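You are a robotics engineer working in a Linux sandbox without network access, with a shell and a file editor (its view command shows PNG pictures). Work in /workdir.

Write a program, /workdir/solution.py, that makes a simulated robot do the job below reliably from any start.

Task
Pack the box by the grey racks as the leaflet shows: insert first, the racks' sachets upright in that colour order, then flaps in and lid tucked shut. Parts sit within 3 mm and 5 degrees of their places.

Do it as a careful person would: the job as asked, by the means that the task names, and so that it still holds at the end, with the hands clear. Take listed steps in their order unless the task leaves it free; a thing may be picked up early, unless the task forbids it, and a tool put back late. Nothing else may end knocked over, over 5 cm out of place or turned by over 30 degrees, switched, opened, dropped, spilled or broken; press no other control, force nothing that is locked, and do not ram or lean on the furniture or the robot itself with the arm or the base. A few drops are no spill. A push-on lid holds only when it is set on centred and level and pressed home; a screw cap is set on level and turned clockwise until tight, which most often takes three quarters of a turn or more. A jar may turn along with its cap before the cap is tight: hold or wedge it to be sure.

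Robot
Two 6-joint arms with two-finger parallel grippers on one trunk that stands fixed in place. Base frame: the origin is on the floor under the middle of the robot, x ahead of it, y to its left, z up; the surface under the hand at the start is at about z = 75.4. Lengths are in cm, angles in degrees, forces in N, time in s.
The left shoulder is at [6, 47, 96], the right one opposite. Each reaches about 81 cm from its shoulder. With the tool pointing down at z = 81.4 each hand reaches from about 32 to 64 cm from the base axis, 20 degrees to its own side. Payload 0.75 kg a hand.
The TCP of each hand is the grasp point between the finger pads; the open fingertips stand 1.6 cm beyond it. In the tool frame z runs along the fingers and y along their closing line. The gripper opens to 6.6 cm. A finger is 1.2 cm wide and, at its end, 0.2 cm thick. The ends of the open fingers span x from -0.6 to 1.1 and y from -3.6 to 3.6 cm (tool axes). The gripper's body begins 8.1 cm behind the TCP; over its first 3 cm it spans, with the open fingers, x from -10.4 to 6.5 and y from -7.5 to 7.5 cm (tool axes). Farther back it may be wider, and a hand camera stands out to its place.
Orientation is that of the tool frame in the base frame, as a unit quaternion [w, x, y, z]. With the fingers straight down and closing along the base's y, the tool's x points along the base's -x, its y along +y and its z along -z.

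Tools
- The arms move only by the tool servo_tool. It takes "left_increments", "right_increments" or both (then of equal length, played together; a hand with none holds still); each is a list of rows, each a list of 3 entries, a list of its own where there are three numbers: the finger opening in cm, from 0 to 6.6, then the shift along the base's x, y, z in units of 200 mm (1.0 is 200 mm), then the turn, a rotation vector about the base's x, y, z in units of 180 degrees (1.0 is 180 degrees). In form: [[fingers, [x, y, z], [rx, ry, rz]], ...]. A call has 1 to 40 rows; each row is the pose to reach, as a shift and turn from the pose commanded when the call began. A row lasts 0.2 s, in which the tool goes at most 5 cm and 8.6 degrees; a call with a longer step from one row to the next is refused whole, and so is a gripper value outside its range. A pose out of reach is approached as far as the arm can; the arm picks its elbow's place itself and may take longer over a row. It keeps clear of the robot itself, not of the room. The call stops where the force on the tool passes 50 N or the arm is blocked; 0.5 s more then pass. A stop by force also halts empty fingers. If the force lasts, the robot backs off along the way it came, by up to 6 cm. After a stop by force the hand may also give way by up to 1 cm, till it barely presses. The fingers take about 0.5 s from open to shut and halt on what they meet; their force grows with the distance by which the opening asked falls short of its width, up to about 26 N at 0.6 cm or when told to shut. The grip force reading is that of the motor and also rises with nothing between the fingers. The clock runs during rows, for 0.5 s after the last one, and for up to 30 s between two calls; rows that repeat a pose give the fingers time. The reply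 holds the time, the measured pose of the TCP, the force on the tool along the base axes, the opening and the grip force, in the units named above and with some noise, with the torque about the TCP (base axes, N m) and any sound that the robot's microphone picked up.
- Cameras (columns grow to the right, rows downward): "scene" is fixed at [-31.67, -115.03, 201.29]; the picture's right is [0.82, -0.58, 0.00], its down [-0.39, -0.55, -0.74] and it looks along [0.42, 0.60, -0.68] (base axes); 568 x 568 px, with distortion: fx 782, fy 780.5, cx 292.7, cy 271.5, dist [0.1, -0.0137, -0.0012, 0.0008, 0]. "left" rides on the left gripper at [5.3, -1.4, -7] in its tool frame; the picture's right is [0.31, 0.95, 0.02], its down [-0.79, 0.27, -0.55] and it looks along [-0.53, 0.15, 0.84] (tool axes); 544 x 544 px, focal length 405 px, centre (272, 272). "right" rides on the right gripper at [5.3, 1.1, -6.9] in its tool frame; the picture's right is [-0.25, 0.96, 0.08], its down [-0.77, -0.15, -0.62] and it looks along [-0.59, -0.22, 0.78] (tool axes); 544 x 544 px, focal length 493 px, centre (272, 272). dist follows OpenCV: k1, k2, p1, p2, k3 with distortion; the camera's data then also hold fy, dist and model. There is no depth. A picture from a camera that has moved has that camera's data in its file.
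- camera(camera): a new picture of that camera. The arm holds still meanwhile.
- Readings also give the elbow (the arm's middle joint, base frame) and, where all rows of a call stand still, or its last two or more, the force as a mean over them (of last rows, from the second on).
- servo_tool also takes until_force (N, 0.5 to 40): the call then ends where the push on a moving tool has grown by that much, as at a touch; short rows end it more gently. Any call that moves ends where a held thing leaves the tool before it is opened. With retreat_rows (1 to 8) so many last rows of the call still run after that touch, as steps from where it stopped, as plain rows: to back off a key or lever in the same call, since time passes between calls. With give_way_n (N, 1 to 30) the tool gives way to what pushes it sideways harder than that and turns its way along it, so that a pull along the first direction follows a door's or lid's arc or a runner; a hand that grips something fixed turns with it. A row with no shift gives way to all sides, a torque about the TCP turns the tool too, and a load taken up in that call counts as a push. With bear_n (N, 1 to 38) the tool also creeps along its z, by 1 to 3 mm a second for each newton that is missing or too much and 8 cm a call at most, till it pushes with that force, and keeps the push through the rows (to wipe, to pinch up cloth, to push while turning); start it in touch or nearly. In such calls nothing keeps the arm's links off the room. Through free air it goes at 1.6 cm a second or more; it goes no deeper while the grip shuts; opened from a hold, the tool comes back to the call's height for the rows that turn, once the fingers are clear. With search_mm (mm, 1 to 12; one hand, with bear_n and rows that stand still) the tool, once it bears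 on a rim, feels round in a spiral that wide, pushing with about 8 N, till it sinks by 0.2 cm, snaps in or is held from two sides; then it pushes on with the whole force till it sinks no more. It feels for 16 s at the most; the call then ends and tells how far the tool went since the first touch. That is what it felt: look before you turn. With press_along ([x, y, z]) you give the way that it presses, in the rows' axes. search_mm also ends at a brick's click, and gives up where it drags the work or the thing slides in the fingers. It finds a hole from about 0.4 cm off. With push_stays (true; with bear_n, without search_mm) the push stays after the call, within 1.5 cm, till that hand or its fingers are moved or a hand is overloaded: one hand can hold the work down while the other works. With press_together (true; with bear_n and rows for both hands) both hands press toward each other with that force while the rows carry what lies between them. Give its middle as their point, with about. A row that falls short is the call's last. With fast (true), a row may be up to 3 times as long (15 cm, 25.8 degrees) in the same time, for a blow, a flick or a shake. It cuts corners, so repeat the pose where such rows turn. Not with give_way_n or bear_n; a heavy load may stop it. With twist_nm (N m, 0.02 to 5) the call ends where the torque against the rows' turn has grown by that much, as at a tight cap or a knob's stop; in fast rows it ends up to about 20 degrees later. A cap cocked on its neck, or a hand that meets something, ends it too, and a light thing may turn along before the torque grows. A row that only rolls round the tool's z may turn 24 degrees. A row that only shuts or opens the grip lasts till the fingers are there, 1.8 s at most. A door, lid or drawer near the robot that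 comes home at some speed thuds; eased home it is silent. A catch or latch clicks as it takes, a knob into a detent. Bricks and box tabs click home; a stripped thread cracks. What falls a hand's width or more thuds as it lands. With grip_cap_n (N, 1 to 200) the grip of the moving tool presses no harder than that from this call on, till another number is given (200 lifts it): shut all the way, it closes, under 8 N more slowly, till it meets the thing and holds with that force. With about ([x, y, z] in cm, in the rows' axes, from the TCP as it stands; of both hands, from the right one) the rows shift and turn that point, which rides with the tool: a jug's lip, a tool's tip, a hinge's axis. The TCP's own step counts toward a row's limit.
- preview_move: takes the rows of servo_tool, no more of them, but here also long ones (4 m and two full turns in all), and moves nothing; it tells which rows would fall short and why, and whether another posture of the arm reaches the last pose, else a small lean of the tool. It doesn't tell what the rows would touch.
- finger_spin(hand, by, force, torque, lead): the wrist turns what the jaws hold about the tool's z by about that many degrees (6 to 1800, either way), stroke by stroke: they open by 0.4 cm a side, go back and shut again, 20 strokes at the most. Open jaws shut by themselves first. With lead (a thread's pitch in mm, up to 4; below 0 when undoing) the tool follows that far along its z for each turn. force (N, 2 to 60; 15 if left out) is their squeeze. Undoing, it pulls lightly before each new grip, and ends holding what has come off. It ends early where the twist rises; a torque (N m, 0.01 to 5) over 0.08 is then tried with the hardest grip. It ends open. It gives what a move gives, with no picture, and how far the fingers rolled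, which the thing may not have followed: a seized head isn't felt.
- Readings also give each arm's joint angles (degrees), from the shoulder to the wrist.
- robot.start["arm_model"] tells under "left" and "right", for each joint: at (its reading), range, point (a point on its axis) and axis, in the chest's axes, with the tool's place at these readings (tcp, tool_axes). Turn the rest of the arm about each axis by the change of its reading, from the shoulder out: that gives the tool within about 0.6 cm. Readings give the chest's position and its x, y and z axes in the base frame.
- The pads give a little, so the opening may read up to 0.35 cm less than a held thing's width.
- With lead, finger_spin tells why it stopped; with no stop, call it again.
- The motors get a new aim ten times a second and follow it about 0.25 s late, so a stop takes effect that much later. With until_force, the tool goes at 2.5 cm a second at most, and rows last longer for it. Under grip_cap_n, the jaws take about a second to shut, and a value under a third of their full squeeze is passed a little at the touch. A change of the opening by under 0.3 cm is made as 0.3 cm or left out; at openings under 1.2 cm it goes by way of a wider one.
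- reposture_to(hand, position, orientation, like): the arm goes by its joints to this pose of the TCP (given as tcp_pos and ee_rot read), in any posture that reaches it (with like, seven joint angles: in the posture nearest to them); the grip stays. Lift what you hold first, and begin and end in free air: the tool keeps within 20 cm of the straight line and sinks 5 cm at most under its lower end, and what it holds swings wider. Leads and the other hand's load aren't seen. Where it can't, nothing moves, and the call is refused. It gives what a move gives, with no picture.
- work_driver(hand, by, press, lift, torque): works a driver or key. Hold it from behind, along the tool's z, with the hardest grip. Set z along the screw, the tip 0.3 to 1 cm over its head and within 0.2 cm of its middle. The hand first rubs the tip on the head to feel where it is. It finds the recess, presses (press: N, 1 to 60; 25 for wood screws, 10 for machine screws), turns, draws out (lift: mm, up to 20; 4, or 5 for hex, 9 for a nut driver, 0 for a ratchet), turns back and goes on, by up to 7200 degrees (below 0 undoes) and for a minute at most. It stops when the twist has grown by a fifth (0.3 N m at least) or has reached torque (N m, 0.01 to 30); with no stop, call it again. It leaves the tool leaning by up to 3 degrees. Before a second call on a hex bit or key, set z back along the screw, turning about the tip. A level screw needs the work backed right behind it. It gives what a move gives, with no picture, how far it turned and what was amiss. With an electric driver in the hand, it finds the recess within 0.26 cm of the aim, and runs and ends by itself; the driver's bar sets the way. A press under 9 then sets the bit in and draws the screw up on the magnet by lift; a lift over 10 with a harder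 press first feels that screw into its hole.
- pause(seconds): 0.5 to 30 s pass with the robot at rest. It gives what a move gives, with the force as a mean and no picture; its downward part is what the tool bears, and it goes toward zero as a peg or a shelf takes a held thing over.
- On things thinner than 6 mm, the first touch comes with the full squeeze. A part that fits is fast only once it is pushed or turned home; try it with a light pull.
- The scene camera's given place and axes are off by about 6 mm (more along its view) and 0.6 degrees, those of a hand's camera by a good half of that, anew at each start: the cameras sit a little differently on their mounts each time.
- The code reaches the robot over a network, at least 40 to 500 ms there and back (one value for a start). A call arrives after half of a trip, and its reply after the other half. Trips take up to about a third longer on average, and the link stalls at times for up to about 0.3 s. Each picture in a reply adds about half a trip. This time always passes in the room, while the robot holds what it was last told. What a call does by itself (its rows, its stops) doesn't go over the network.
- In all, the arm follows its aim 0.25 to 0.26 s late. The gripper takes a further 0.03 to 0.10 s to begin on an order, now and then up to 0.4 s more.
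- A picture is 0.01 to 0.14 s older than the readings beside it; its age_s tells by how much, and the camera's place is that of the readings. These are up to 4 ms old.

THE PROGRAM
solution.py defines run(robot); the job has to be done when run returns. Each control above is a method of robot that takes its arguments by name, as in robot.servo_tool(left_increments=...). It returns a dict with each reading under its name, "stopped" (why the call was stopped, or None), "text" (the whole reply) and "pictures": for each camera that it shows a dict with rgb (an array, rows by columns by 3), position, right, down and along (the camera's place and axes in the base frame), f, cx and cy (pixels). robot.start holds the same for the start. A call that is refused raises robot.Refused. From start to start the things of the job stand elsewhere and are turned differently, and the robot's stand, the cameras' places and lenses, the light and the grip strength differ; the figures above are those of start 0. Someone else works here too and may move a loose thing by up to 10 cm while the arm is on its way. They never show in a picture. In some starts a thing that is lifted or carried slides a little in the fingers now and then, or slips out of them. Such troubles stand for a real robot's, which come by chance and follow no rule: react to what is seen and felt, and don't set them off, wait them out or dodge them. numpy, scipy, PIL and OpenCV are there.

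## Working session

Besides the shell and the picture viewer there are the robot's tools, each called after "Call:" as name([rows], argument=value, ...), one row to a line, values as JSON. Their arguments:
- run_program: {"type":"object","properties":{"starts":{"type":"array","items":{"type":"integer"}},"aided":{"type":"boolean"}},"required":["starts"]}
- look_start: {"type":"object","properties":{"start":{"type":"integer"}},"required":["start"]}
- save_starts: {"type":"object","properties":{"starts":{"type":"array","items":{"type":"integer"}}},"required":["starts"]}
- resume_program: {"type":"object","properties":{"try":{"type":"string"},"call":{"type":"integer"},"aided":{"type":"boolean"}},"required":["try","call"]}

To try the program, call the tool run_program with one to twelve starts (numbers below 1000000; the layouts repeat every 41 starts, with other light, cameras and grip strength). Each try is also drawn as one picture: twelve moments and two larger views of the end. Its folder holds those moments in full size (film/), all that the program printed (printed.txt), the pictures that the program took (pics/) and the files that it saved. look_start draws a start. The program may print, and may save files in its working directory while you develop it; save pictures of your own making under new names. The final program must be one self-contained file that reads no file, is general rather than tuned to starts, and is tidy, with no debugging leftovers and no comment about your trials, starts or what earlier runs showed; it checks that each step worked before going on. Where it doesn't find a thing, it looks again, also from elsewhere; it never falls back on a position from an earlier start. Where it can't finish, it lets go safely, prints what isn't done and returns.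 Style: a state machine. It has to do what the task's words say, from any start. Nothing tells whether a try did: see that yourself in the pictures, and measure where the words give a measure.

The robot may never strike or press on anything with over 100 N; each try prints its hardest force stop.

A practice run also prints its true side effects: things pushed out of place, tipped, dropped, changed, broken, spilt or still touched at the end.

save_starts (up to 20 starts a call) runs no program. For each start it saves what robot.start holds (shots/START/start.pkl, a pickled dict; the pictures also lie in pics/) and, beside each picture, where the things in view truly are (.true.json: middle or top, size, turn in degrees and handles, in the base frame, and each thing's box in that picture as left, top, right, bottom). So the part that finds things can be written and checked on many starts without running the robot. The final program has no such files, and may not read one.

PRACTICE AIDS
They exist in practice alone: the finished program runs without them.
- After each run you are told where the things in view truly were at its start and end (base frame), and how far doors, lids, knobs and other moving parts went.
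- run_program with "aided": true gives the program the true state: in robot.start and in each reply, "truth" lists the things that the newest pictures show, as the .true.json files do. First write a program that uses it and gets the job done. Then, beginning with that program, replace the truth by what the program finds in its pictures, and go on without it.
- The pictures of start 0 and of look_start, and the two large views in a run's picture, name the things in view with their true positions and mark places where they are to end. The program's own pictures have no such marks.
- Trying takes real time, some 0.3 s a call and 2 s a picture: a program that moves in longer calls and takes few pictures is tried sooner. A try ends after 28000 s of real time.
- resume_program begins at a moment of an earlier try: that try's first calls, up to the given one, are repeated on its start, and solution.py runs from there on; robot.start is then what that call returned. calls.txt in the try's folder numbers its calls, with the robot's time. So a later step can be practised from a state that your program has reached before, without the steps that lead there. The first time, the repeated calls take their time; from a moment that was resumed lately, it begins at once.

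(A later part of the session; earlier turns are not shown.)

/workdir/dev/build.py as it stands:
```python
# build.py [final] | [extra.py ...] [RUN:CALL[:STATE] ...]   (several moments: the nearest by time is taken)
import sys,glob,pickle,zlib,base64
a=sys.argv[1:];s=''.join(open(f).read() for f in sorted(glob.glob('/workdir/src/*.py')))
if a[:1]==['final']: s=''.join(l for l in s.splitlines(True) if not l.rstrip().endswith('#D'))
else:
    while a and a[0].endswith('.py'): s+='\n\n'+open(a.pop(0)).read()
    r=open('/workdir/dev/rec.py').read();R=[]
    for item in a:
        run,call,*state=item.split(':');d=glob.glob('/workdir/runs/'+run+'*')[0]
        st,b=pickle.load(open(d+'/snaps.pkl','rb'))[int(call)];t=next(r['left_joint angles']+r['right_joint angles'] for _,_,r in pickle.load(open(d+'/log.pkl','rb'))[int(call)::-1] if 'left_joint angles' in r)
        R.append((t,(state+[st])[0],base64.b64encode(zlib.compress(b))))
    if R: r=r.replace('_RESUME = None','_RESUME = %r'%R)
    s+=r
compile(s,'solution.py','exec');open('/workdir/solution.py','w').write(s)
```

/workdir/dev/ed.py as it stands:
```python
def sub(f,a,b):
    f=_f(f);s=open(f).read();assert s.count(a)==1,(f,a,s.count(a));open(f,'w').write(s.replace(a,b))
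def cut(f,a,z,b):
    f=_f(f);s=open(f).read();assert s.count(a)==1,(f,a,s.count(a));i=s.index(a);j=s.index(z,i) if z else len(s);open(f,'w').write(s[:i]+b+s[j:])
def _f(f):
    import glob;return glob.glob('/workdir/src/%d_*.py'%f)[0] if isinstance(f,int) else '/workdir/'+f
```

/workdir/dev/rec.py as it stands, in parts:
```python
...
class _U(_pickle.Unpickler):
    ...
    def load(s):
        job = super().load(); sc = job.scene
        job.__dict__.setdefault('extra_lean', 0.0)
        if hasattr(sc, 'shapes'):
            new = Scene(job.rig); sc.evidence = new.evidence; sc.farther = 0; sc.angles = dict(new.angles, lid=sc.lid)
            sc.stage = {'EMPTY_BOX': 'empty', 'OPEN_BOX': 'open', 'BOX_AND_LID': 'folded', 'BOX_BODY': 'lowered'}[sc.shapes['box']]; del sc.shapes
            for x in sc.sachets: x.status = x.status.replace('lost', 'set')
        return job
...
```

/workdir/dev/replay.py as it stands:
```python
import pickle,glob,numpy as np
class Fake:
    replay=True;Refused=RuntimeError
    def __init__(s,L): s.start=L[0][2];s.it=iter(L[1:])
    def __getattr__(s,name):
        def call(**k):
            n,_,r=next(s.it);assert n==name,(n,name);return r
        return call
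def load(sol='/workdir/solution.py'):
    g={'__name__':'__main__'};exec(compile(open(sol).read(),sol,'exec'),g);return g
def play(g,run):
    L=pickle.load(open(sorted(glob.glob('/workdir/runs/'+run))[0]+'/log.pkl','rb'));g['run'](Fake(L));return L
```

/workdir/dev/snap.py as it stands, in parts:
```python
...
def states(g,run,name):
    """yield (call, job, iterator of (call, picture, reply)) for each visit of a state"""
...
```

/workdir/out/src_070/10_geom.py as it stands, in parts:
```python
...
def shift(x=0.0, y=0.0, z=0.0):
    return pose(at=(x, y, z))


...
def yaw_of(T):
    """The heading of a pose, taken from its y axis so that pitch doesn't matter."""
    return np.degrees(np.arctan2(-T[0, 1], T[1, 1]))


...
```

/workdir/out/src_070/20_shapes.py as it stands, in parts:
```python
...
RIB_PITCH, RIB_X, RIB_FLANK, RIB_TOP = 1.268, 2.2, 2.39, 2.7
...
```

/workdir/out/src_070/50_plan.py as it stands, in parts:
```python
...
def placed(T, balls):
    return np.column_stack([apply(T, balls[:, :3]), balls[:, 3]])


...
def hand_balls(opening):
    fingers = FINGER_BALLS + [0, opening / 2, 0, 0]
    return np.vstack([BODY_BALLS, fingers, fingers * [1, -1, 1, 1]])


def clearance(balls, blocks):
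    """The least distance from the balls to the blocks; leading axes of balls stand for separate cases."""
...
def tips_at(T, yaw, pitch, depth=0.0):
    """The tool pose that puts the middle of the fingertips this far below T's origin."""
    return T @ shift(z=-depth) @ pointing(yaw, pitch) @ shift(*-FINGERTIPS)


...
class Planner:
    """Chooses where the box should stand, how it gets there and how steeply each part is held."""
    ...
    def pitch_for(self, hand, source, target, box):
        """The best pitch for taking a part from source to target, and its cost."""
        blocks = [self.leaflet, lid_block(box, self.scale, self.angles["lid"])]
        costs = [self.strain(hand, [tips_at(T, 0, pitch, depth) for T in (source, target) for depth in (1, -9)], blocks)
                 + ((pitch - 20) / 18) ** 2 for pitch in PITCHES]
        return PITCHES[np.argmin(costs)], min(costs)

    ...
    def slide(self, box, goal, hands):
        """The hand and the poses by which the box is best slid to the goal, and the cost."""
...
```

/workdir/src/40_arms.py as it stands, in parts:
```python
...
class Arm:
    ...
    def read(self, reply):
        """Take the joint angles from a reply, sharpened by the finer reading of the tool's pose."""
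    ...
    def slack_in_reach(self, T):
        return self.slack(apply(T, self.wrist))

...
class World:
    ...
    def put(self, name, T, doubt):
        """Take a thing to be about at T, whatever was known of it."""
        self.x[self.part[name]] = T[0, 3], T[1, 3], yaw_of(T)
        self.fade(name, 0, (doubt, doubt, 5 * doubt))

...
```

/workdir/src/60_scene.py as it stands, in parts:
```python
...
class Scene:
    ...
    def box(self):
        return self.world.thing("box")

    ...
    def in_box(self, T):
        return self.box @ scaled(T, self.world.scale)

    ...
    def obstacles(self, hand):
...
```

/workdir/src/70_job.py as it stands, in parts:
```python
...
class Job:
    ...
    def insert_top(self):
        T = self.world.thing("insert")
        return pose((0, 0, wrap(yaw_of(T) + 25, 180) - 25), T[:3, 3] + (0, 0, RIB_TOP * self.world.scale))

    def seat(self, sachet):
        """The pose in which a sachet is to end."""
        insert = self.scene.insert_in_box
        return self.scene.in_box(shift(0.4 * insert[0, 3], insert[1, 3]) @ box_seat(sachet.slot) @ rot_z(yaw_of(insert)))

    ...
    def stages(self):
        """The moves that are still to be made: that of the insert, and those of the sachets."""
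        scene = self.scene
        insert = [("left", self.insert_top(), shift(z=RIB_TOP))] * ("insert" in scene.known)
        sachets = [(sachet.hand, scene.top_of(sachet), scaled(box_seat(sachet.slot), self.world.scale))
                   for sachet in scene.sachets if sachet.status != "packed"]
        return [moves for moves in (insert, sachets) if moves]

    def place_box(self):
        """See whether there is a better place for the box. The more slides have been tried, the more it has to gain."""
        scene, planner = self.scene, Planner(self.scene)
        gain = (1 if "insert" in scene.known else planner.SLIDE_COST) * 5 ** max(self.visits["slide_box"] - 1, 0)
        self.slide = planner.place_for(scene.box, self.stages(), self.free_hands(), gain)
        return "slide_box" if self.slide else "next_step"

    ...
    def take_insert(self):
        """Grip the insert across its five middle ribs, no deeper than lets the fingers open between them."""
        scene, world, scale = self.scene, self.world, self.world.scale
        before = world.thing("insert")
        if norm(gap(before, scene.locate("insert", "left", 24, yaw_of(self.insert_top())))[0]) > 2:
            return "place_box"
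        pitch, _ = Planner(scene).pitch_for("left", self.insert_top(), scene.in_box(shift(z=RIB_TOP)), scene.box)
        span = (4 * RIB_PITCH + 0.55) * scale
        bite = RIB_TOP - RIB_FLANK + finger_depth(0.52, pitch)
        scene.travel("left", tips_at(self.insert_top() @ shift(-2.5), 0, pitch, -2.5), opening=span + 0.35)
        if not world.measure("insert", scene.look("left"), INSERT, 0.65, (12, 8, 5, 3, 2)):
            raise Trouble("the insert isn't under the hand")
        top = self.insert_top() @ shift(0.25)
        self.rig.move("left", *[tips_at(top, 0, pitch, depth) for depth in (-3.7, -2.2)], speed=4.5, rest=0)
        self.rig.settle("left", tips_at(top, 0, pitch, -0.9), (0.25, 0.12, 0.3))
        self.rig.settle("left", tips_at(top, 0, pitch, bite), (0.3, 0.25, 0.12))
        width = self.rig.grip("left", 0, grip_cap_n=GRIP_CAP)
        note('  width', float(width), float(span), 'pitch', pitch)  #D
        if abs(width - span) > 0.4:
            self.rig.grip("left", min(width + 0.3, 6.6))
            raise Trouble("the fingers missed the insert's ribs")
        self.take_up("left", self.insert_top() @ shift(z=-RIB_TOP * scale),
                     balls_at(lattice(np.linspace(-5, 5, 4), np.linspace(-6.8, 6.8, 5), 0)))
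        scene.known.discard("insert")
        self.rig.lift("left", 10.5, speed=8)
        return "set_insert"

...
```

```bash
cd /workdir && cat src/60_scene.py
```

```text
# ---------------------------------------------------------------- the scene

@dataclass
class Sighting:
    """A pose as a camera saw it, so that it gains from all that is learnt of the arm later."""
    hand: str
    joints: np.ndarray
    seen: np.ndarray


@dataclass(eq=False)
class Sachet:
    hand: str
    hue: float
    sighting: Sighting
    rack_slot: int
    clarity: float
    colour: str = None
    slot: int = None
    status: str = "racked"        # then "held", "set" and "packed", or "lost"
    offset: tuple = (0.0, 0.0)    # of its top edge from where it belongs, along and across the slot
    retaken: int = 0


OCTAHEDRON = 1.25 * np.vstack([np.eye(3), -np.eye(3)])


class Scene:
    """Knows where everything is, looks at it and takes the hands safely past it."""

    def __init__(self, rig):
        self.rig, self.world = rig, rig.world
        self.racks, self.sachets, self.known = {}, [], set()
        self.leaflet = self.insert_in_box = None
        self.loads = {hand: np.zeros((0, 4)) for hand in HANDS}
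        self.farther = 0        # views are varied by this distance after trouble
        self.stage = "empty"    # of the box; then "open", "folded" and "lowered"
        self.angles = {"lid": LID_OPEN, "left": FLAP_OPEN, "right": FLAP_OPEN}
        self.evidence = {part: 1.5 * np.exp(-np.square(OPEN_ANGLES - angle) / 8) for part, angle in self.angles.items()}

    @property
    def box(self):
        return self.world.thing("box")

    def filled(self):
        return sum(sachet.status in ("set", "packed") for sachet in self.sachets)

    def shape(self, name):
        if name == "insert":
            return INSERT
        if self.stage == "lowered":
            return COVERED_BOX
        parts = hinged_parts(*self.angles.values())
        return box_shape(parts[:1] if self.stage == "folded" else parts, self.stage == "empty", self.filled())

    def in_box(self, T):
        return self.box @ scaled(T, self.world.scale)

    def where(self, sighting, height=0.0):
        """A sighting as an upright pose at this nominal height."""
        T = self.world.unview(sighting, sighting.seen)
        return pose((0, 0, yaw_of(T)), (*T[:2, 3], self.world.table + height * self.world.scale))

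    def top_of(self, sachet):
        return self.where(sachet.sighting, RACK_FLOOR + SACHET_HEIGHT)

    def leaflet_foot(self):
        """The leaflet's pose and its own scale, which follows from its standing on the table."""
        eye, T = self.world.camera(self.leaflet)[:3, 3], self.world.unview(self.leaflet, self.leaflet.seen)
        stretch = (eye[2] - self.world.table) / (eye[2] - T[2, 3])
        return pose((0, 0, yaw_of(T)), eye + stretch * (T[:3, 3] - eye)), stretch * self.world.scale

    # -- what is in the way

    def leaflet_block(self):
        foot, scale = self.leaflet_foot()
        return block(foot @ rot_y(LEAFLET_LEAN), (0, -LEAFLET_Y * scale, 0), (4, LEAFLET_Y * scale, LEAFLET_TOP * scale))

    def part_blocks(self, headroom=0.0):
        """The racks and the parts that stand outside the box, with room above them for the fingers if wanted."""
        blocks = [block(self.where(rack), (-4, -7.8, 0), (4, 7.8, 3)) for rack in self.racks.values()]
        half = 1.3 if headroom else 0.3
        blocks += [block(self.top_of(sachet), (-4.7, -half, -6), (4.7, half, headroom))
                   for sachet in self.sachets if sachet.status == "racked"]
        if "insert" in self.known:
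            blocks.append(block(self.world.thing("insert"), (-5, -6.8, 0), (5, 6.8, 2.8 + headroom)))
        return blocks

    def hand_blocks(self, hand):
        return [block(shift(*ball[:3]), (0, 0, 0), (0, 0, 0), ball[3] + 1)
                for ball in placed(self.world.hand(hand), self.balls(hand))]

    def obstacles(self, hand):
        scale, table = self.world.scale, block(shift(z=self.world.table), (0, -90, -9), (90, 90, 0))
        blocks = self.part_blocks() + self.hand_blocks(OTHER[hand]) + [table]
        if self.leaflet:
            blocks.append(self.leaflet_block())
        if "box" in self.known:
            blocks += [block(self.box, scale * np.array([-5.3, -8.2, 0]), scale * np.array([5.3, 8.2, 8.8])),
                       lid_block(self.box, scale, self.angles["lid"])]
        else:
            blocks.append(block(shift(z=self.world.table), (28, -20, 0), (70, 25, 18)))
        return blocks

    def balls(self, hand):
        return np.vstack([hand_balls(self.rig.arms[hand].width), self.loads[hand]])

    def travel(self, hand, goal, *then, **how):
        """Take a hand to the goal by the clearest of several ways, then straight through further poses."""
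        self.rig.bend_wrist(hand)
        here, arm, balls, blocks = self.world.hand(hand), self.rig.arms[hand], self.balls(hand), self.obstacles(hand)
        pitch = -np.degrees(np.arcsin((here[2, 0] + goal[2, 0]) / 2))
        yaw = np.mean([wrap(yaw_of(T) + 50 * SIDE[hand]) for T in (here, goal)]) - 50 * SIDE[hand]
        middle = shift(*(here[:3, 3] + goal[:3, 3]) / 2) @ pointing(yaw, pitch)
        routes = [[middle, goal]]
        for rise, back in itertools.product((0, 4, 9, 15), (0, 6, 12)):
            top = max(here[2, 3], goal[2, 3]) + rise
            first, half, last = (moved(T, (0, 0, top - T[2, 3])) for T in (here, middle, goal))
            near = min(here[0, 3], goal[0, 3]) - back / 2
            routes += [[first, moved(half, (-back, 0, 0)), last, goal],
                       [first, *(moved(T, (near - T[0, 3], 0, 0)) for T in (first, half, last)), last, goal]]

        def cost(route):
            way = along([here] + route)
            room = clearance(np.array([placed(T, balls) for T in way]), blocks)
            lifted = (route[0][2, 3] - max(here[2, 3], goal[2, 3])).clip(0) * bool(len(self.loads[hand]))
            return lack(room, 1.6).sum() + 0.03 * len(way) + 0.12 * lifted + 10 * lack(min(map(arm.slack_in_reach, way)), 0.7)

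        for route in sorted(routes, key=cost)[:4]:
            swept = np.vstack([placed(T, balls) for T in along([here] + route)])
            clear = cost(route) < 50 and clearance(swept, self.hand_blocks(OTHER[hand])) > -1.5
            if clear and self.rig.path(hand, route, 16) is not None:
                if cost(route) > 3: note('  TIGHT travel', hand, float(cost(route)))  #D
                return self.rig.move(hand, *route, *then, **how)
        raise Trouble(f"the {hand} hand finds no way")

    def park(self, hand):
        y = self.where(self.racks[hand])[1, 3] + SIDE[hand] * 8
        self.travel(hand, shift(25, y, 104) @ pointing(0, 0), opening=None if len(self.loads[hand]) else 6.6)

    # -- looking

    def aimed(self, hand, target, distance, heading, pitch):
        """The tool pose whose camera sees the target between the fingers, along this heading."""
        mount, midline = self.rig.arms[hand].mount, lattice(0.9, 0, np.arange(1.6, -3, -0.1))
        eye, (_, down, ahead) = mount[:3, 3], apply(inv(mount), midline).T
        ray = unit(midline[np.argmax(down > -0.13 * ahead)] - eye)
        x, y, _ = apply(pointing(0, pitch), ray)
        turn = pointing(heading - np.degrees(np.arctan2(y, x)), pitch)
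        return shift(*target - apply(turn, eye + distance * ray)) @ turn

    def face(self, hand, target, views, avoid=()):
        """Take the first of the views (distance, heading, pitch) that has room and is within reach."""
        blocks, arm = self.obstacles(hand) + list(avoid), self.rig.arms[hand]
        poses = [self.aimed(hand, target, distance + self.farther, *turns) for distance, *turns in views]
        costs = [lack(clearance(placed(T, hand_balls(6.6)), blocks), 2) + lack(arm.slack_in_reach(T), 2) + 0.02 * i
                 for i, T in enumerate(poses)]
        for i in np.argsort(costs):
            joints = self.world.joints_for(hand, poses[i], arm.joints) if costs[i] < 2.5 else None
            if joints is not None and abs(joints[Arm.WRIST_BEND]) > 14:
                return self.travel(hand, poses[i], opening=6.6)
        raise Trouble(f"the {hand} hand has no room for a view")

    def look(self, hand):
        return self.past_other_hand(self.rig.look(hand))

    def past_other_hand(self, picture):
        other = OTHER[picture.hand]
        balls = placed(inv(self.world.camera(picture)) @ self.world.hand(other), hand_balls(self.rig.arms[other].width))
        return picture.without(*(ball[:3] + ball[3] * OCTAHEDRON for ball in balls if ball[2] > 2 * ball[3]))

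    def past_leaflet(self, picture):
        """The picture without the leaflet, if the camera looks along that toward the box."""
        foot, scale = self.leaflet_foot()
        seen = inv(self.world.camera(picture)) @ foot
        face = apply(seen, scale * on_leaflet(lattice(np.linspace(-LEAFLET_Y, LEAFLET_Y, 9), np.linspace(0, LEAFLET_TOP, 7), 0)[:, :2]))
        ahead = face[face[:, 2] > 3]
        between = inv(seen)[1, 3] < LEAFLET_Y < (inv(foot) @ self.box)[1, 3]
        return picture.without(ahead) if between and len(ahead) else picture

    def follow_hinges(self, picture):
        """Follow the angles of the open lid and flaps over the last few pictures: once pushed, they stay bent back."""
        expected, _, cov = self.world.expect("box", picture)
        fit = fit_shape(picture, self.shape("box"), expected, cov)
        for (part, evidence), outlines in zip(self.evidence.items(), OPEN_PARTS):
            supports = [edge_support(picture, outline, fit.pose) for outline in outlines]
            if fit.support > 0.55 and supports[evidence.argmax()]:
                evidence[:] = 0.7 * evidence + supports
            if abs(OPEN_ANGLES[evidence.argmax()] - self.angles[part]) > 3:
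                self.angles[part] = OPEN_ANGLES[evidence.argmax()]
                if part == 'lid' or self.stage != 'folded': note('  HINGE', part, self.angles[part])  #D

    def spot(self, name, picture, reach=0.0, turn=40):
        """Learn a thing's place from a picture, searching within reach if it has moved. Gives the shape that fits."""
        world, known_box = self.world, name == "box" and name in self.known
        if name == "box":
            picture = self.past_leaflet(picture)
        if known_box and self.stage != "lowered":
            self.follow_hinges(picture)
        shape = self.shape(name)
        surveyed = bool(self.sachets)    # until then the arms are so little known that a fair fit may be a wrong one
        if known_box and world.measure(name, picture, shape, 0.82 if not surveyed else 0.74 if reach else 0.6):
            return shape
        if known_box and surveyed and self.stage != "lowered" and world.measure(name, picture, BARE_BOX, 0.74):
            return BARE_BOX
        if not reach:
            return None
        fit, quality = search_shape(picture, shape, world.view(picture, world.thing(name)),
                                    (reach, reach, 0, 0, 0, turn), PAST_INSERT if name == "insert" else None)
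        note('  search', name, float(quality))  #D
        if quality < 0.66:
            return None
        if name not in self.known or not world.measure(name, picture, shape, fit.support - 0.06, (3, 2, 1.2), fit.pose):
            world.put(name, world.unview(picture, fit.pose), 3)
            if name in self.known and not world.measure(name, picture, shape, 0.66, (3, 2, 1.2), fit.pose):
                return None
        return shape

    def locate(self, name, hand, distance=27, heading=0, pitch=-5):
        """Look at the box or the insert until it is where it was expected, in the middle of the picture."""
        height, misses = 7 if name == "box" else 1.5, 0
        for _ in range(6):
            before = self.world.thing(name)
            aside = [(0, 0), (0, 0), (0, 8), (0, -8), (-8, 0), (8, 0)][misses]
            views = itertools.product(distance + 7 * bool(misses) + np.array([0, 4, -3, 8]),
                                      heading - SIDE[hand] * np.array([0, 25, 50]), pitch + np.array([0, 10, 20, 30]))
            self.face(hand, before[:3, 3] + (*aside, height), views)
            if not self.spot(name, self.look(hand), 12):
                misses += 1
            elif norm(gap(before, self.world.thing(name))[0]) < 2.5 and not misses:
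                return self.world.thing(name)
            else:
                misses = 0
        raise Trouble(f"the {name} can't be seen")

    def find_rack(self, hand, guess, slots=range(5)):
        """Look round a guess for a rack with sachets in these slots, until it is seen whole between the fingers."""
        for x, y in ((0, 0), (0, 9), (0, -9), (8, 0), (-7, 0), (7, 10), (7, -10)):
            place, spans = np.array([guess[0] + x, guess[1] + y, self.world.table]), (15, 12, 0, 0, 0, 45)
            self.travel(hand, shift(*place + (-12, 0, 31)) @ pointing(0, -8), opening=6.6)
            for looks in range(4):
                picture = self.look(hand)
                if "box" in self.known:
                    picture.cover(apply(self.world.view(picture, self.box), BARE_BOX.points))
                seen, quality = search_rack(picture, self.world.view(picture, shift(*place)), spans, slots)
                before, place = place, self.where(Sighting(hand, picture.joints, seen))[:3, 3]
                note('  rack', hand, float(quality), place)  #D
                if quality < 0.55 or norm(place[:2] - guess[:2]) > 22:
                    break
                if looks and quality > 0.68 and norm(place - before) < 1.6:
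                    self.racks[hand] = Sighting(hand, picture.joints, seen)
                    return place
                spans = (6, 7, 0, 0, 0, 45)
                self.face(hand, place + (0, 0, 4), itertools.product((34, 38), (0, -SIDE[hand] * 20), (-8, 4, 16)))
        raise Trouble(f"the {hand} rack can't be found")

    def find(self, name, hands, guess):
        """Search for the box or the insert round a guess until two pictures agree."""
        world, turn = self.world, 180 if name == "box" else 90
        for aside, hand in itertools.product(((0, 0), (-6, 0), (6, 0), (0, 8), (0, -8)), hands):
            world.put(name, shift(*guess + (*aside, 0)), 3)
            self.park(OTHER[hand])
            for distance in (36, 30, 33):
                before = world.thing(name)
                views = itertools.product((distance, distance + 5), (0, -SIDE[hand] * 30), (-5, 8, 20))
                self.face(hand, before[:3, 3] + (0, 0, 5 if name == "box" else 1), views)
                if not self.spot(name, self.look(hand), 12, turn):
                    break
                by, turned = gap(before, world.thing(name))
                if distance != 36 and norm(by) < 2 and abs(wrap(turned[2], 2 * turn)) < 8:
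                    self.known.add(name)
                    return hand
        raise Trouble(f"the {name} can't be found")

    def rack_views(self, hand, slots=range(5)):
        """The sachets that one view of a rack after the other shows, at a slant so that their faces are seen."""
        for heading, pitch in ((55, 5), (70, 12), (40, 15), (-50, 10)):
            rack = self.where(self.racks[hand])
            views = itertools.product((29, 33), yaw_of(rack) + SIDE[hand] * heading * np.array([-1, -0.7, 1]), [pitch])
            self.face(hand, rack[:3, 3] + (0, 0, 4), views)
            picture, found = self.look(hand), []
            seen, quality = search_rack(picture, self.world.view(picture, rack), (1.8, 1.2, 0, 0, 0, 5), slots)
            note('  rack', hand, float(quality), difference(self.world.view(picture, rack), seen))  #D
            if quality < 0.5:
                continue
            self.racks[hand] = Sighting(hand, picture.joints, seen)
            for slot, out in enumerate((0.5, 0, 0, 0, -0.5)):
                seat, spans = seen @ rack_seat(slot) @ shift(y=out), (2.7, 1.1 + abs(out), 0, 0, 0, 8)
                T, quality = max((search_sachet(picture, hue, seat, spans) for hue in HUES.values()), key=lambda m: m[1])
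                hue, _ = hue_at(picture, apply(T, SACHET_BORDER))
                note('  sachet', hand, slot, float(quality), float(hue)); mark(picture, T)  #D
                if quality > 0.25:
                    found.append(Sachet(hand, hue, Sighting(hand, picture.joints, T), slot, quality))
            yield found

    def find_sachets(self, hand):
        """A rack's five sachets, each from the view that shows it best: glare may wash one out."""
        seen, best = [], {}
        for found in self.rack_views(hand):
            seen += found
            best = {sachet.rack_slot: sachet for sachet in sorted(seen, key=lambda sachet: sachet.clarity)}
            if sum(sachet.clarity > 0.4 for sachet in best.values()) == 5:
                break
        if len(best) < 5:
            raise Trouble(f"the {hand} rack doesn't show five sachets")
        return [best[slot] for slot in range(5)]

    def find_in_rack(self, wanted):
        """Look over a rack anew, in case it or its sachets have moved. Tells whether the wanted sachet is in it."""
        hand = wanted.hand
        sachets = [s for s in self.sachets if s.hand == hand and s.status == "racked" and s is not wanted] + [wanted]
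        slots = [sachet.rack_slot for sachet in sachets]
        with suppress(Trouble):
            self.find_rack(hand, self.where(self.racks[hand])[:3, 3], slots)
        for found in self.rack_views(hand, slots):
            for sachet in sachets:
                alike = [seen for seen in found if same_colour(seen.hue, sachet.hue)]
                if alike:
                    seen = min(alike, key=lambda seen: abs(seen.rack_slot - sachet.rack_slot))
                    found.remove(seen)
                    sachet.sighting, sachet.rack_slot = seen.sighting, seen.rack_slot
            if alike:
                return True
        return False

    def view_leaflet(self, foot, point, heading, pitch):
        views = [(distance, heading, pitch) for distance in (38, 34, 42)]
        self.face("right", apply(foot, on_leaflet(point * [0.8, 1] - [0, 5])), views)
        return self.look("right")

    def read_leaflet(self):
        """The colour order, from the icons in the corners of the leaflet's steps 3 to 7."""
        icons = np.array([[(1 - step % 4) * LEAFLET_CELL + 1.15, LEAFLET_ROWS[step // 4] - 1] for step in range(2, 7)])
        window, world = lattice(np.linspace(-0.83, 0.57, 21), np.linspace(-0.62, 0.71, 20), 0)[:, :2], self.world
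        guess = shift(*self.where(self.racks["right"])[:3, 3] + (10, -10, 0))
        for aside, heading, pitch in ((0, 0, 35), (5, -10, 40), (-5, 10, 30), (0, -20, 35), (10, 0, 42), (-10, 0, 28)):
            picture, hues = self.view_leaflet(guess @ shift(y=aside), icons.mean(0), heading, pitch), {}
            fit, quality = search_shape(picture, LEAFLET, world.view(picture, guess), (7, 12, 3, 0, 0, 12), PAST_LEAFLET)
            note('  leaflet', float(quality)); mark(picture, fit.pose, LEAFLET)  #D
            if quality < 0.62:
                continue
            self.leaflet = Sighting("right", picture.joints, fit.pose)
            for looks_left in (3, 2, 1, 0):
                for i, icon in enumerate(icons):
                    points = apply(fit.pose, on_leaflet(icon + window))
                    if fit.support > 0.62 and picture.shows(picture.project(points)).all():
                        hues.setdefault(i, icon_hue(picture, points))
                hidden = [icon for i, icon in enumerate(icons) if i not in hues]
                if not hidden or not looks_left:
                    break
                picture = self.view_leaflet(self.leaflet_foot()[0], hidden[0], heading, pitch)
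                expected = world.view(picture, world.unview(self.leaflet, self.leaflet.seen))
                fit, _ = search_shape(picture, LEAFLET, expected, (0, 3, 3, 0, 0, 0), tries=3)
                note('  leaflet again', float(fit.support)); mark(picture, fit.pose, LEAFLET)  #D
            if not hidden and None not in hues.values():
                hues = [hues[i] for i in range(5)]
                order = name_colours(hues, 1)
                note('  icons', np.array(hues))  #D
                if all(same_colour(hue, HUES[name]) for hue, name in zip(hues, order)):
                    return order
        raise Trouble("the leaflet can't be read")
```

```bash
cd /workdir && grep -B3 -H TIGHT runs/06[89]*/notes.txt runs/07*/notes.txt | grep -E "TIGHT|==" | cut -c1-150 | head -50; cat dev/plantest.py; cat dev/snap.py
```

```text
runs/071_start300/notes.txt-[155 242s] == place_box 1 right
runs/071_start300/notes.txt-[155 242s] == take_sachet 2 left
runs/071_start300/notes.txt:[155 242s]   TIGHT travel right 4.71
runs/071_start303/notes.txt-[81 157s] == take_insert
runs/071_start303/notes.txt:[83 161s]   TIGHT travel left 29.29
runs/071_start304/notes.txt-[54 94s] == take_insert
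runs/071_start304/notes.txt:[56 97s]   TIGHT travel left 16.53
import os
exec(open('/workdir/dev/fake.py').read())
def one(s):
    J=fakejob(s)
    if not J: return
    Sc=J.scene;out='%d (%.0f %.0f %.0f)'%(s,*Sc.box[:2,3],yaw_of(Sc.box));odd=False
    for stage in range(3):
        P=Planner(Sc);B=Sc.box;r=P.place_for(B,J.stages(),HANDS,6 if stage else 1)
        if r: J.world.put('box',r[1][-1],.1);G=Sc.box;sl=P.slide(B,G,HANDS)[2];out+=' %s>(%.0f %.0f %.0f) r%.1f w%.1f s%.0f'%(r[0][0],*G[:2,3],yaw_of(G),clearance(placed(G,P.outline),P.standing),min(clearance(placed(T,P.outline),P.solid) for T in along([B]+r[1])),sl);odd|=stage>0 or sl>1
        G=Sc.box;st=J.stages()
        c=max(P.pitch_for(h,a,G@t,G)[1] for h,a,t in st[0]) if st else P.work_cost(G,[]);out+=' %s%.1f'%('ISC'[stage],c);odd|=c>2.5
        Sc.known.discard('insert')
        if stage==1:
            for sa in Sc.sachets: sa.status='packed'
    return out*bool(odd or os.environ.get("ALL"))
print(*filter(None,Pool(2).map(one,list(map(int,sys.argv[1:])) or range(40))),sep='\n')
import sys,io,pickle,glob,numpy as np
sys.path.insert(0,'/workdir/dev')
from replay import load
np.set_printoptions(precision=2,suppress=True,linewidth=200)
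class F:
    Refused=RuntimeError
    def __init__(s,L): s.start=L[0][2]
    def camera(s,camera): return s.reply
def states(g,run,name):
    """yield (call, job, iterator of (call, picture, reply)) for each visit of a state"""
    d=sorted(glob.glob('/workdir/runs/'+run))[0];L=pickle.load(open(d+'/log.pkl','rb'));S=pickle.load(open(d+'/snaps.pkl','rb'));ks=sorted(S)
    for c,e in zip(ks,ks[1:]+[len(L)-1]):
        if S[c][0] not in name.split(): continue
        f=F(L);g['_REC']=g['_Rec'](f);job=g['_U'](io.BytesIO(S[c][1])).load()
        for h,a in job.rig.arms.items():
            if not hasattr(a,'least_rise'): a.__dict__={**g['Arm'](f.start,h).__dict__,**a.__dict__}
        def pics():
            for i in range(c+1,e+1):
                n,k,r=L[i]
                if n=='servo_tool' and 'refused' not in r:
                    for h,a in job.rig.arms.items():
                        b=a.joints;a.read(r);job.world.hand_went(h,np.abs(a.joints-b).max())
                elif n=='camera': f.reply=r;yield i,job.scene.look(k['camera']),r
        yield c,job,pics()
```

```bash
cd /workdir/dev && cat > tight.py <<'EOF'
from snap import *
g=load()
globals().update({k:v for k,v in g.items() if not k.startswith('__')})
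for run in ('071_start303','071_start304'):
    print(''.join(l[:130]+'\n'*(len(l)>130) for l in open('/workdir/runs/%s/notes.txt'%run) if 'plan' in l or 'width' in l and ' 5.' in l))
    for c,job,_ in states(g,run,'take_insert'):
        sc=job.scene;P=Planner(sc);top=job.insert_top()
        print(run,c,'box',sc.box[:2,3],yaw_of(sc.box),'insert',top[:2,3],yaw_of(top),P.pitch_for('left',top,sc.in_box(shift(z=RIB_TOP)),sc.box))
        B=sc.obstacles('left')
        for p in (20,30,40,50):
            print(p,np.array([clearance(placed(tips_at(top@shift(-b),0,p,d),hand_balls(6)),B[-2:]) for b,d in ((0,1),(0,-2.5),(1,-2.5),(2.5,-2.5),(2.5,-5),(0,-9))]), round(sc.rig.arms['left'].slack_in_reach(tips_at(top,0,p,1)),1))
        break
EOF
python3 tight.py
```

```text
[37 63s]   plan left [44.  4.] 10.00
[66 126s]   plan left [41.  3.] 10.00
[89 173s]   width 5.41 5.37 pitch 20
[119 224s]   plan left [45.  5.] 15.00

071_start303 52 box [44.04  3.81] 10.580429393282175 insert [55.34 22.68] -16.76461542749217 (25, np.float64(0.0771604938271605))
20 [4.22 4.13 4.6  5.44 5.59 4.56] 11.3
30 [4.82 4.98 5.54 5.68 6.04 4.9 ] 13.9
40 [4.83 5.54 5.5  5.69 6.45 5.3 ] 15.5
50 [5.2  5.39 5.46 5.8  6.42 5.66] 15.5
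[39 62s]   plan left [40.  8.] 30.00
[64 114s]   plan left [40.  8.] 30.00
[91 160s]   width 5.66 5.66 pitch 25

071_start304 54 box [39.84  8.02] 30.264506985102795 insert [48.96 28.78] 25.68585757697639 (25, np.float64(0.0771604938271605))
20 [ 3.34  2.13  1.28  0.1  -0.27  3.91] 16.7
30 [ 2.36  0.95  0.18 -0.72 -0.96  2.32] 17.7
40 [ 1.44  0.12 -0.51 -0.83 -0.8   0.8 ] 17.5
50 [ 0.85 -0.35 -0.76 -0.72 -0.45 -0.51] 16.3
```

```bash
cd /workdir/dev && sed -i 's/^        break$/        pass/' tight.py && python3 tight.py | cut -c1-150; grep -n -E "==|TROUBLE|HINGE|TIGHT" ../runs/071_start303/notes.txt | sed -n 1,22p | cut -c1-100; grep -n -E "==|TROUBLE|HINGE|TIGHT" ../runs/071_start304/notes.txt | sed -n 1,20p | cut -c1-100
```

```text
[37 63s]   plan left [44.  4.] 10.00
[66 126s]   plan left [41.  3.] 10.00
[89 173s]   width 5.41 5.37 pitch 20
[119 224s]   plan left [45.  5.] 15.00

071_start303 52 box [44.04  3.81] 10.580429393282175 insert [55.34 22.68] -16.76461542749217 (25, np.float64(0.0771604938271605))
20 [4.22 4.13 4.6  5.44 5.59 4.56] 11.3
30 [4.82 4.98 5.54 5.68 6.04 4.9 ] 13.9
40 [4.83 5.54 5.5  5.69 6.45 5.3 ] 15.5
50 [5.2  5.39 5.46 5.8  6.42 5.66] 15.5
071_start303 62 box [43.95  3.77] 10.506384764487754 insert [55.42 22.58] -16.481387979901953 (25, np.float64(0.0771604938271605))
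20 [4.15 4.03 4.49 5.3  5.49 4.51] 11.2
30 [4.78 4.85 5.4  5.64 5.93 4.81] 13.9
40 [4.74 5.55 5.48 5.63 6.34 5.2 ] 15.4
50 [5.08 5.37 5.41 5.71 6.34 5.56] 15.5
071_start303 81 box [40.79  2.88] 10.136065492702294 insert [56.6  15.56] -16.957067673344383 (20, np.float64(0.800060970827666))
20 [ 1.61  0.13 -0.67 -1.39 -0.77  2.16] 6.7
30 [ 0.56 -0.88 -1.23 -0.72 -0.55  1.25] 9.4
40 [ 0.02 -1.   -0.67  0.08  0.51  0.52] 11.3
50 [ 0.02 -0.49 -0.04  0.86  0.64  0.17] 12.0
[39 62s]   plan left [40.  8.] 30.00
[64 114s]   plan left [40.  8.] 30.00
[91 160s]   width 5.66 5.66 pitch 25

071_start304 54 box [39.84  8.02] 30.264506985102795 insert [48.96 28.78] 25.68585757697639 (25, np.float64(0.0771604938271605))
20 [ 3.34  2.13  1.28  0.1  -0.27  3.91] 16.7
30 [ 2.36  0.95  0.18 -0.72 -0.96  2.32] 17.7
40 [ 1.44  0.12 -0.51 -0.83 -0.8   0.8 ] 17.5
50 [ 0.85 -0.35 -0.76 -0.72 -0.45 -0.51] 16.3
071_start304 79 box [40.27  7.61] 29.753008108717477 insert [48.87 28.92] 25.901618350105537 (25, np.float64(0.0771604938271605))
20 [3.58 2.21 1.44 0.45 0.18 3.97] 16.8
30 [ 2.44  1.16  0.52 -0.08 -0.17  2.5 ] 17.7
40 [ 1.62  0.48  0.05 -0.06 -0.01  1.14] 17.6
50 [ 1.1   0.16 -0.05  0.04  0.32  0.15] 16.3
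071_start304 83 box [40.27  7.64] 29.788399579738062 insert [57.42 33.83] 26.261007385389632 (25, np.float64(0.0771604938271605))
20 [9.17 9.94 9.26 8.31 7.6  9.05] 11.4
30 [6.53 7.71 7.16 6.47 7.25 8.16] 13.1
40 [4.67 5.37 5.   4.64 5.79 7.77] 13.8
50 [4.09 3.94 3.82 3.82 4.41 6.75] 13.5
1:[0 0s] == survey
30:[37 63s] == place_box
31:[37 63s] == slide_box
37:[52 98s] == take_insert
41:[56 105s] TROUBLE the insert isn't under the hand
42:[56 105s] == recover
44:[62 117s] == place_box
45:[62 117s] == take_insert
51:[66 126s] == place_box
52:[66 126s] == slide_box
58:[81 157s] == take_insert
61:[83 161s]   TIGHT travel left 29.29
66:[90 176s] == set_insert
72:[92 180s] TROUBLE the box has moved
73:[92 180s] == recover
75:[98 195s] == place_box
76:[98 195s] == set_insert
77:[100 199s]   HINGE lid 128
95:[117 221s] == check_insert
99:[119 224s] == place_box
100:[119 224s] == slide_box
106:[134 256s] == take_sachet 0 left
1:[0 0s] == survey
31:[39 62s] == place_box
32:[39 62s] == slide_box
38:[54 94s] == take_insert
41:[56 97s]   TIGHT travel left 16.53
43:[58 102s] TROUBLE the insert isn't under the hand
44:[58 102s] == recover
46:[64 114s] == place_box
47:[64 114s] == slide_box
53:[79 142s] == take_insert
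59:[83 148s] == place_box
60:[83 148s] == take_insert
67:[92 162s] == set_insert
84:[110 189s] == check_insert
88:[112 191s] == place_box
89:[112 191s] == take_sachet 0 left
94:[122 208s] == aim_sachet 0 left
103:[129 218s] == set_sachet 0 left
108:[133 224s] == release_sachet 0 left
110:[137 229s] == check_sachet 0 left
```

```bash
cd /workdir && cp -r src out/src_071 && cd dev && (time ALL=1 python3 plantest.py > ../out/plan_a.txt) 2>&1 | grep real; cd .. && python3 - <<'EOF'
exec(open('dev/ed.py').read())
sub(70,'''    def seat(self, sachet):''','''    def before_insert(self):
        """Where the fingertips stand for the last look at the insert."""
        return self.insert_top() @ shift(-2.5, 0, 2.5)

    def seat(self, sachet):''')
sub(70,'''        insert = [("left", self.insert_top(), shift(z=RIB_TOP))] * ("insert" in scene.known)
''','''        insert = [("left", T, shift(z=RIB_TOP)) for T in (self.before_insert(), self.insert_top()) if "insert" in scene.known]
''')
sub(70,'tips_at(self.insert_top() @ shift(-2.5), 0, pitch, -2.5)','tips_at(self.before_insert(), 0, pitch)')
EOF
python3 dev/build.py && cd dev && ALL=1 python3 plantest.py > ../out/plan_b.txt; diff ../out/plan_a.txt ../out/plan_b.txt | grep '^[<>]' | sort -k2,2n -s
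```

```text
real	0m0.453smultiprocessing.pool.RemoteTraceback: 
"""
Traceback (most recent call last):
  File "/workdir/dev/plantest.py", line 4, in one
    J=fakejob(s)
  File "<string>", line 13, in fakejob
TypeError: Sachet.__init__() missing 1 required positional argument: 'clarity'
"""

The above exception was the direct cause of the following exception:

Traceback (most recent call last):
  File "/workdir/dev/plantest.py", line 16, in <module>
    print(*filter(None,Pool(2).map(one,list(map(int,sys.argv[1:])) or range(40))),sep='\n')
                       ~~~~~~~~~~~^^^^^^^^^^^^^^^^^^^^^^^^^^^^^^^^^^^^^^^^^^^^^^
TypeError: Sachet.__init__() missing 1 required positional argument: 'clarity'
```

```bash
cd /workdir && sed -n 13p dev/fake.py
```

```text
        Sc.sachets+=[Sachet(h,0,Rk@shift(p[0],p[1],6.7*k),0,slot=int(n)) for p,n in zip(apply(inv(Rk),c),rng.permutation(slots))]
```

```bash
cd /workdir && sed -i '13s/,0,slot=/,0,1,slot=/' dev/fake.py && cd dev && ALL=1 python3 plantest.py > ../out/plan_b.txt; cd .. && cp src/70_job.py /tmp/70.py && cp out/src_071/70_job.py src/ && python3 dev/build.py && (cd dev; ALL=1 python3 plantest.py > ../out/plan_a.txt); cp /tmp/70.py src/70_job.py; python3 dev/build.py; diff out/plan_a.txt out/plan_b.txt | grep '^[<>]' | sort -k2,2n -s
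```

```text
< 4 (51 3 24) l>(49 4 15) r1.7 w2.8 s0 I0.1 l>(44 2 5) r3.0 w3.1 s0 S7.2 l>(49 1 15) r2.1 w2.1 s0 C0.0
> 4 (51 3 24) l>(49 3 15) r2.6 w3.4 s0 I0.5 l>(44 2 5) r3.0 w3.8 s0 S7.2 l>(49 1 15) r2.1 w2.1 s0 C0.0
< 12 (50 10 -7) l>(45 11 35) r1.2 w1.0 s0 I0.2 S4.6 r>(45 12 -5) r3.7 w1.3 s0 C0.0
> 12 (50 10 -7) l>(44 11 35) r1.1 w0.9 s0 I0.6 S3.9 r>(45 12 -5) r3.7 w1.2 s0 C0.0
< 14 (38 -1 95) r>(33 -1 -0) r2.3 w1.9 s1 I0.1 S0.1 C0.0
> 14 (38 -1 95) r>(35 -2 -10) r3.3 w2.6 s2 I0.1 S0.1 C0.0
< 28 (42 6 44) l>(36 4 20) r3.5 w2.2 s0 I0.1 S0.1 C0.0
> 28 (42 6 44) l>(36 4 15) r3.1 w2.2 s0 I0.1 S0.3 C0.0
< 39 (44 11 -2) l>(40 10 30) r1.2 w0.1 s0 I0.1 S2.8 C2.7
> 39 (44 11 -2) l>(40 10 30) r1.2 w0.1 s0 I0.9 S2.8 C2.7
```

```bash
cd /workdir/dev && grep "^1[67] " ../out/plan_b.txt; cat > tight.py <<'EOF'
from snap import *
g=load()
globals().update({k:v for k,v in g.items() if not k.startswith('__')})
for run in ('071_start303','071_start304'):
    for c,job,_ in states(g,run,'place_box'):
        sc=job.scene
        if 'insert' not in sc.known: break
        job.place_box()
        if job.slide: job.world.put('box',job.slide[1][-1],.1)
        P=Planner(sc);top=job.insert_top();p,cost=P.pitch_for('left',top,sc.in_box(shift(z=RIB_TOP)),sc.box)
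        print(run,c,'box',sc.box[:2,3],round(yaw_of(sc.box)),'insert',top[:2,3],p,'room',clearance(placed(tips_at(job.before_insert(),0,p),hand_balls(6)),sc.obstacles('left')[-2:]).round(2))
EOF
python3 tight.py
```

```text
16 (54 8 -7) l>(43 5 15) r1.6 w1.4 s0 I0.1 S4.0 C0.0
```

```bash
cd /workdir/dev && sed -i "s/states(g,run,'place_box')/states(g,run,'slide_box')/" tight.py && python3 tight.py; cut -d' ' -f1 ../out/plan_b.txt | tr '\n' ' '
```

```text
071_start303 37 box [44.  4.] 10 insert [55.34 22.68] 25 room 5.55
071_start303 66 box [41.  3.] 5 insert [56.56 15.52] 20 room -0.78
071_start304 39 box [42.  8.] 20 insert [48.96 28.78] 25 room 1.69
071_start304 64 box [41.  8.] 15 insert [48.94 28.89] 25 room 2.06
0 1 2 3 4 5 6 7 8 9 10 11 12 13 14 15 16 18 19 20 21 22 23 25 26 28 29 30 31 32 33 34 35 36 37 38 39 
```

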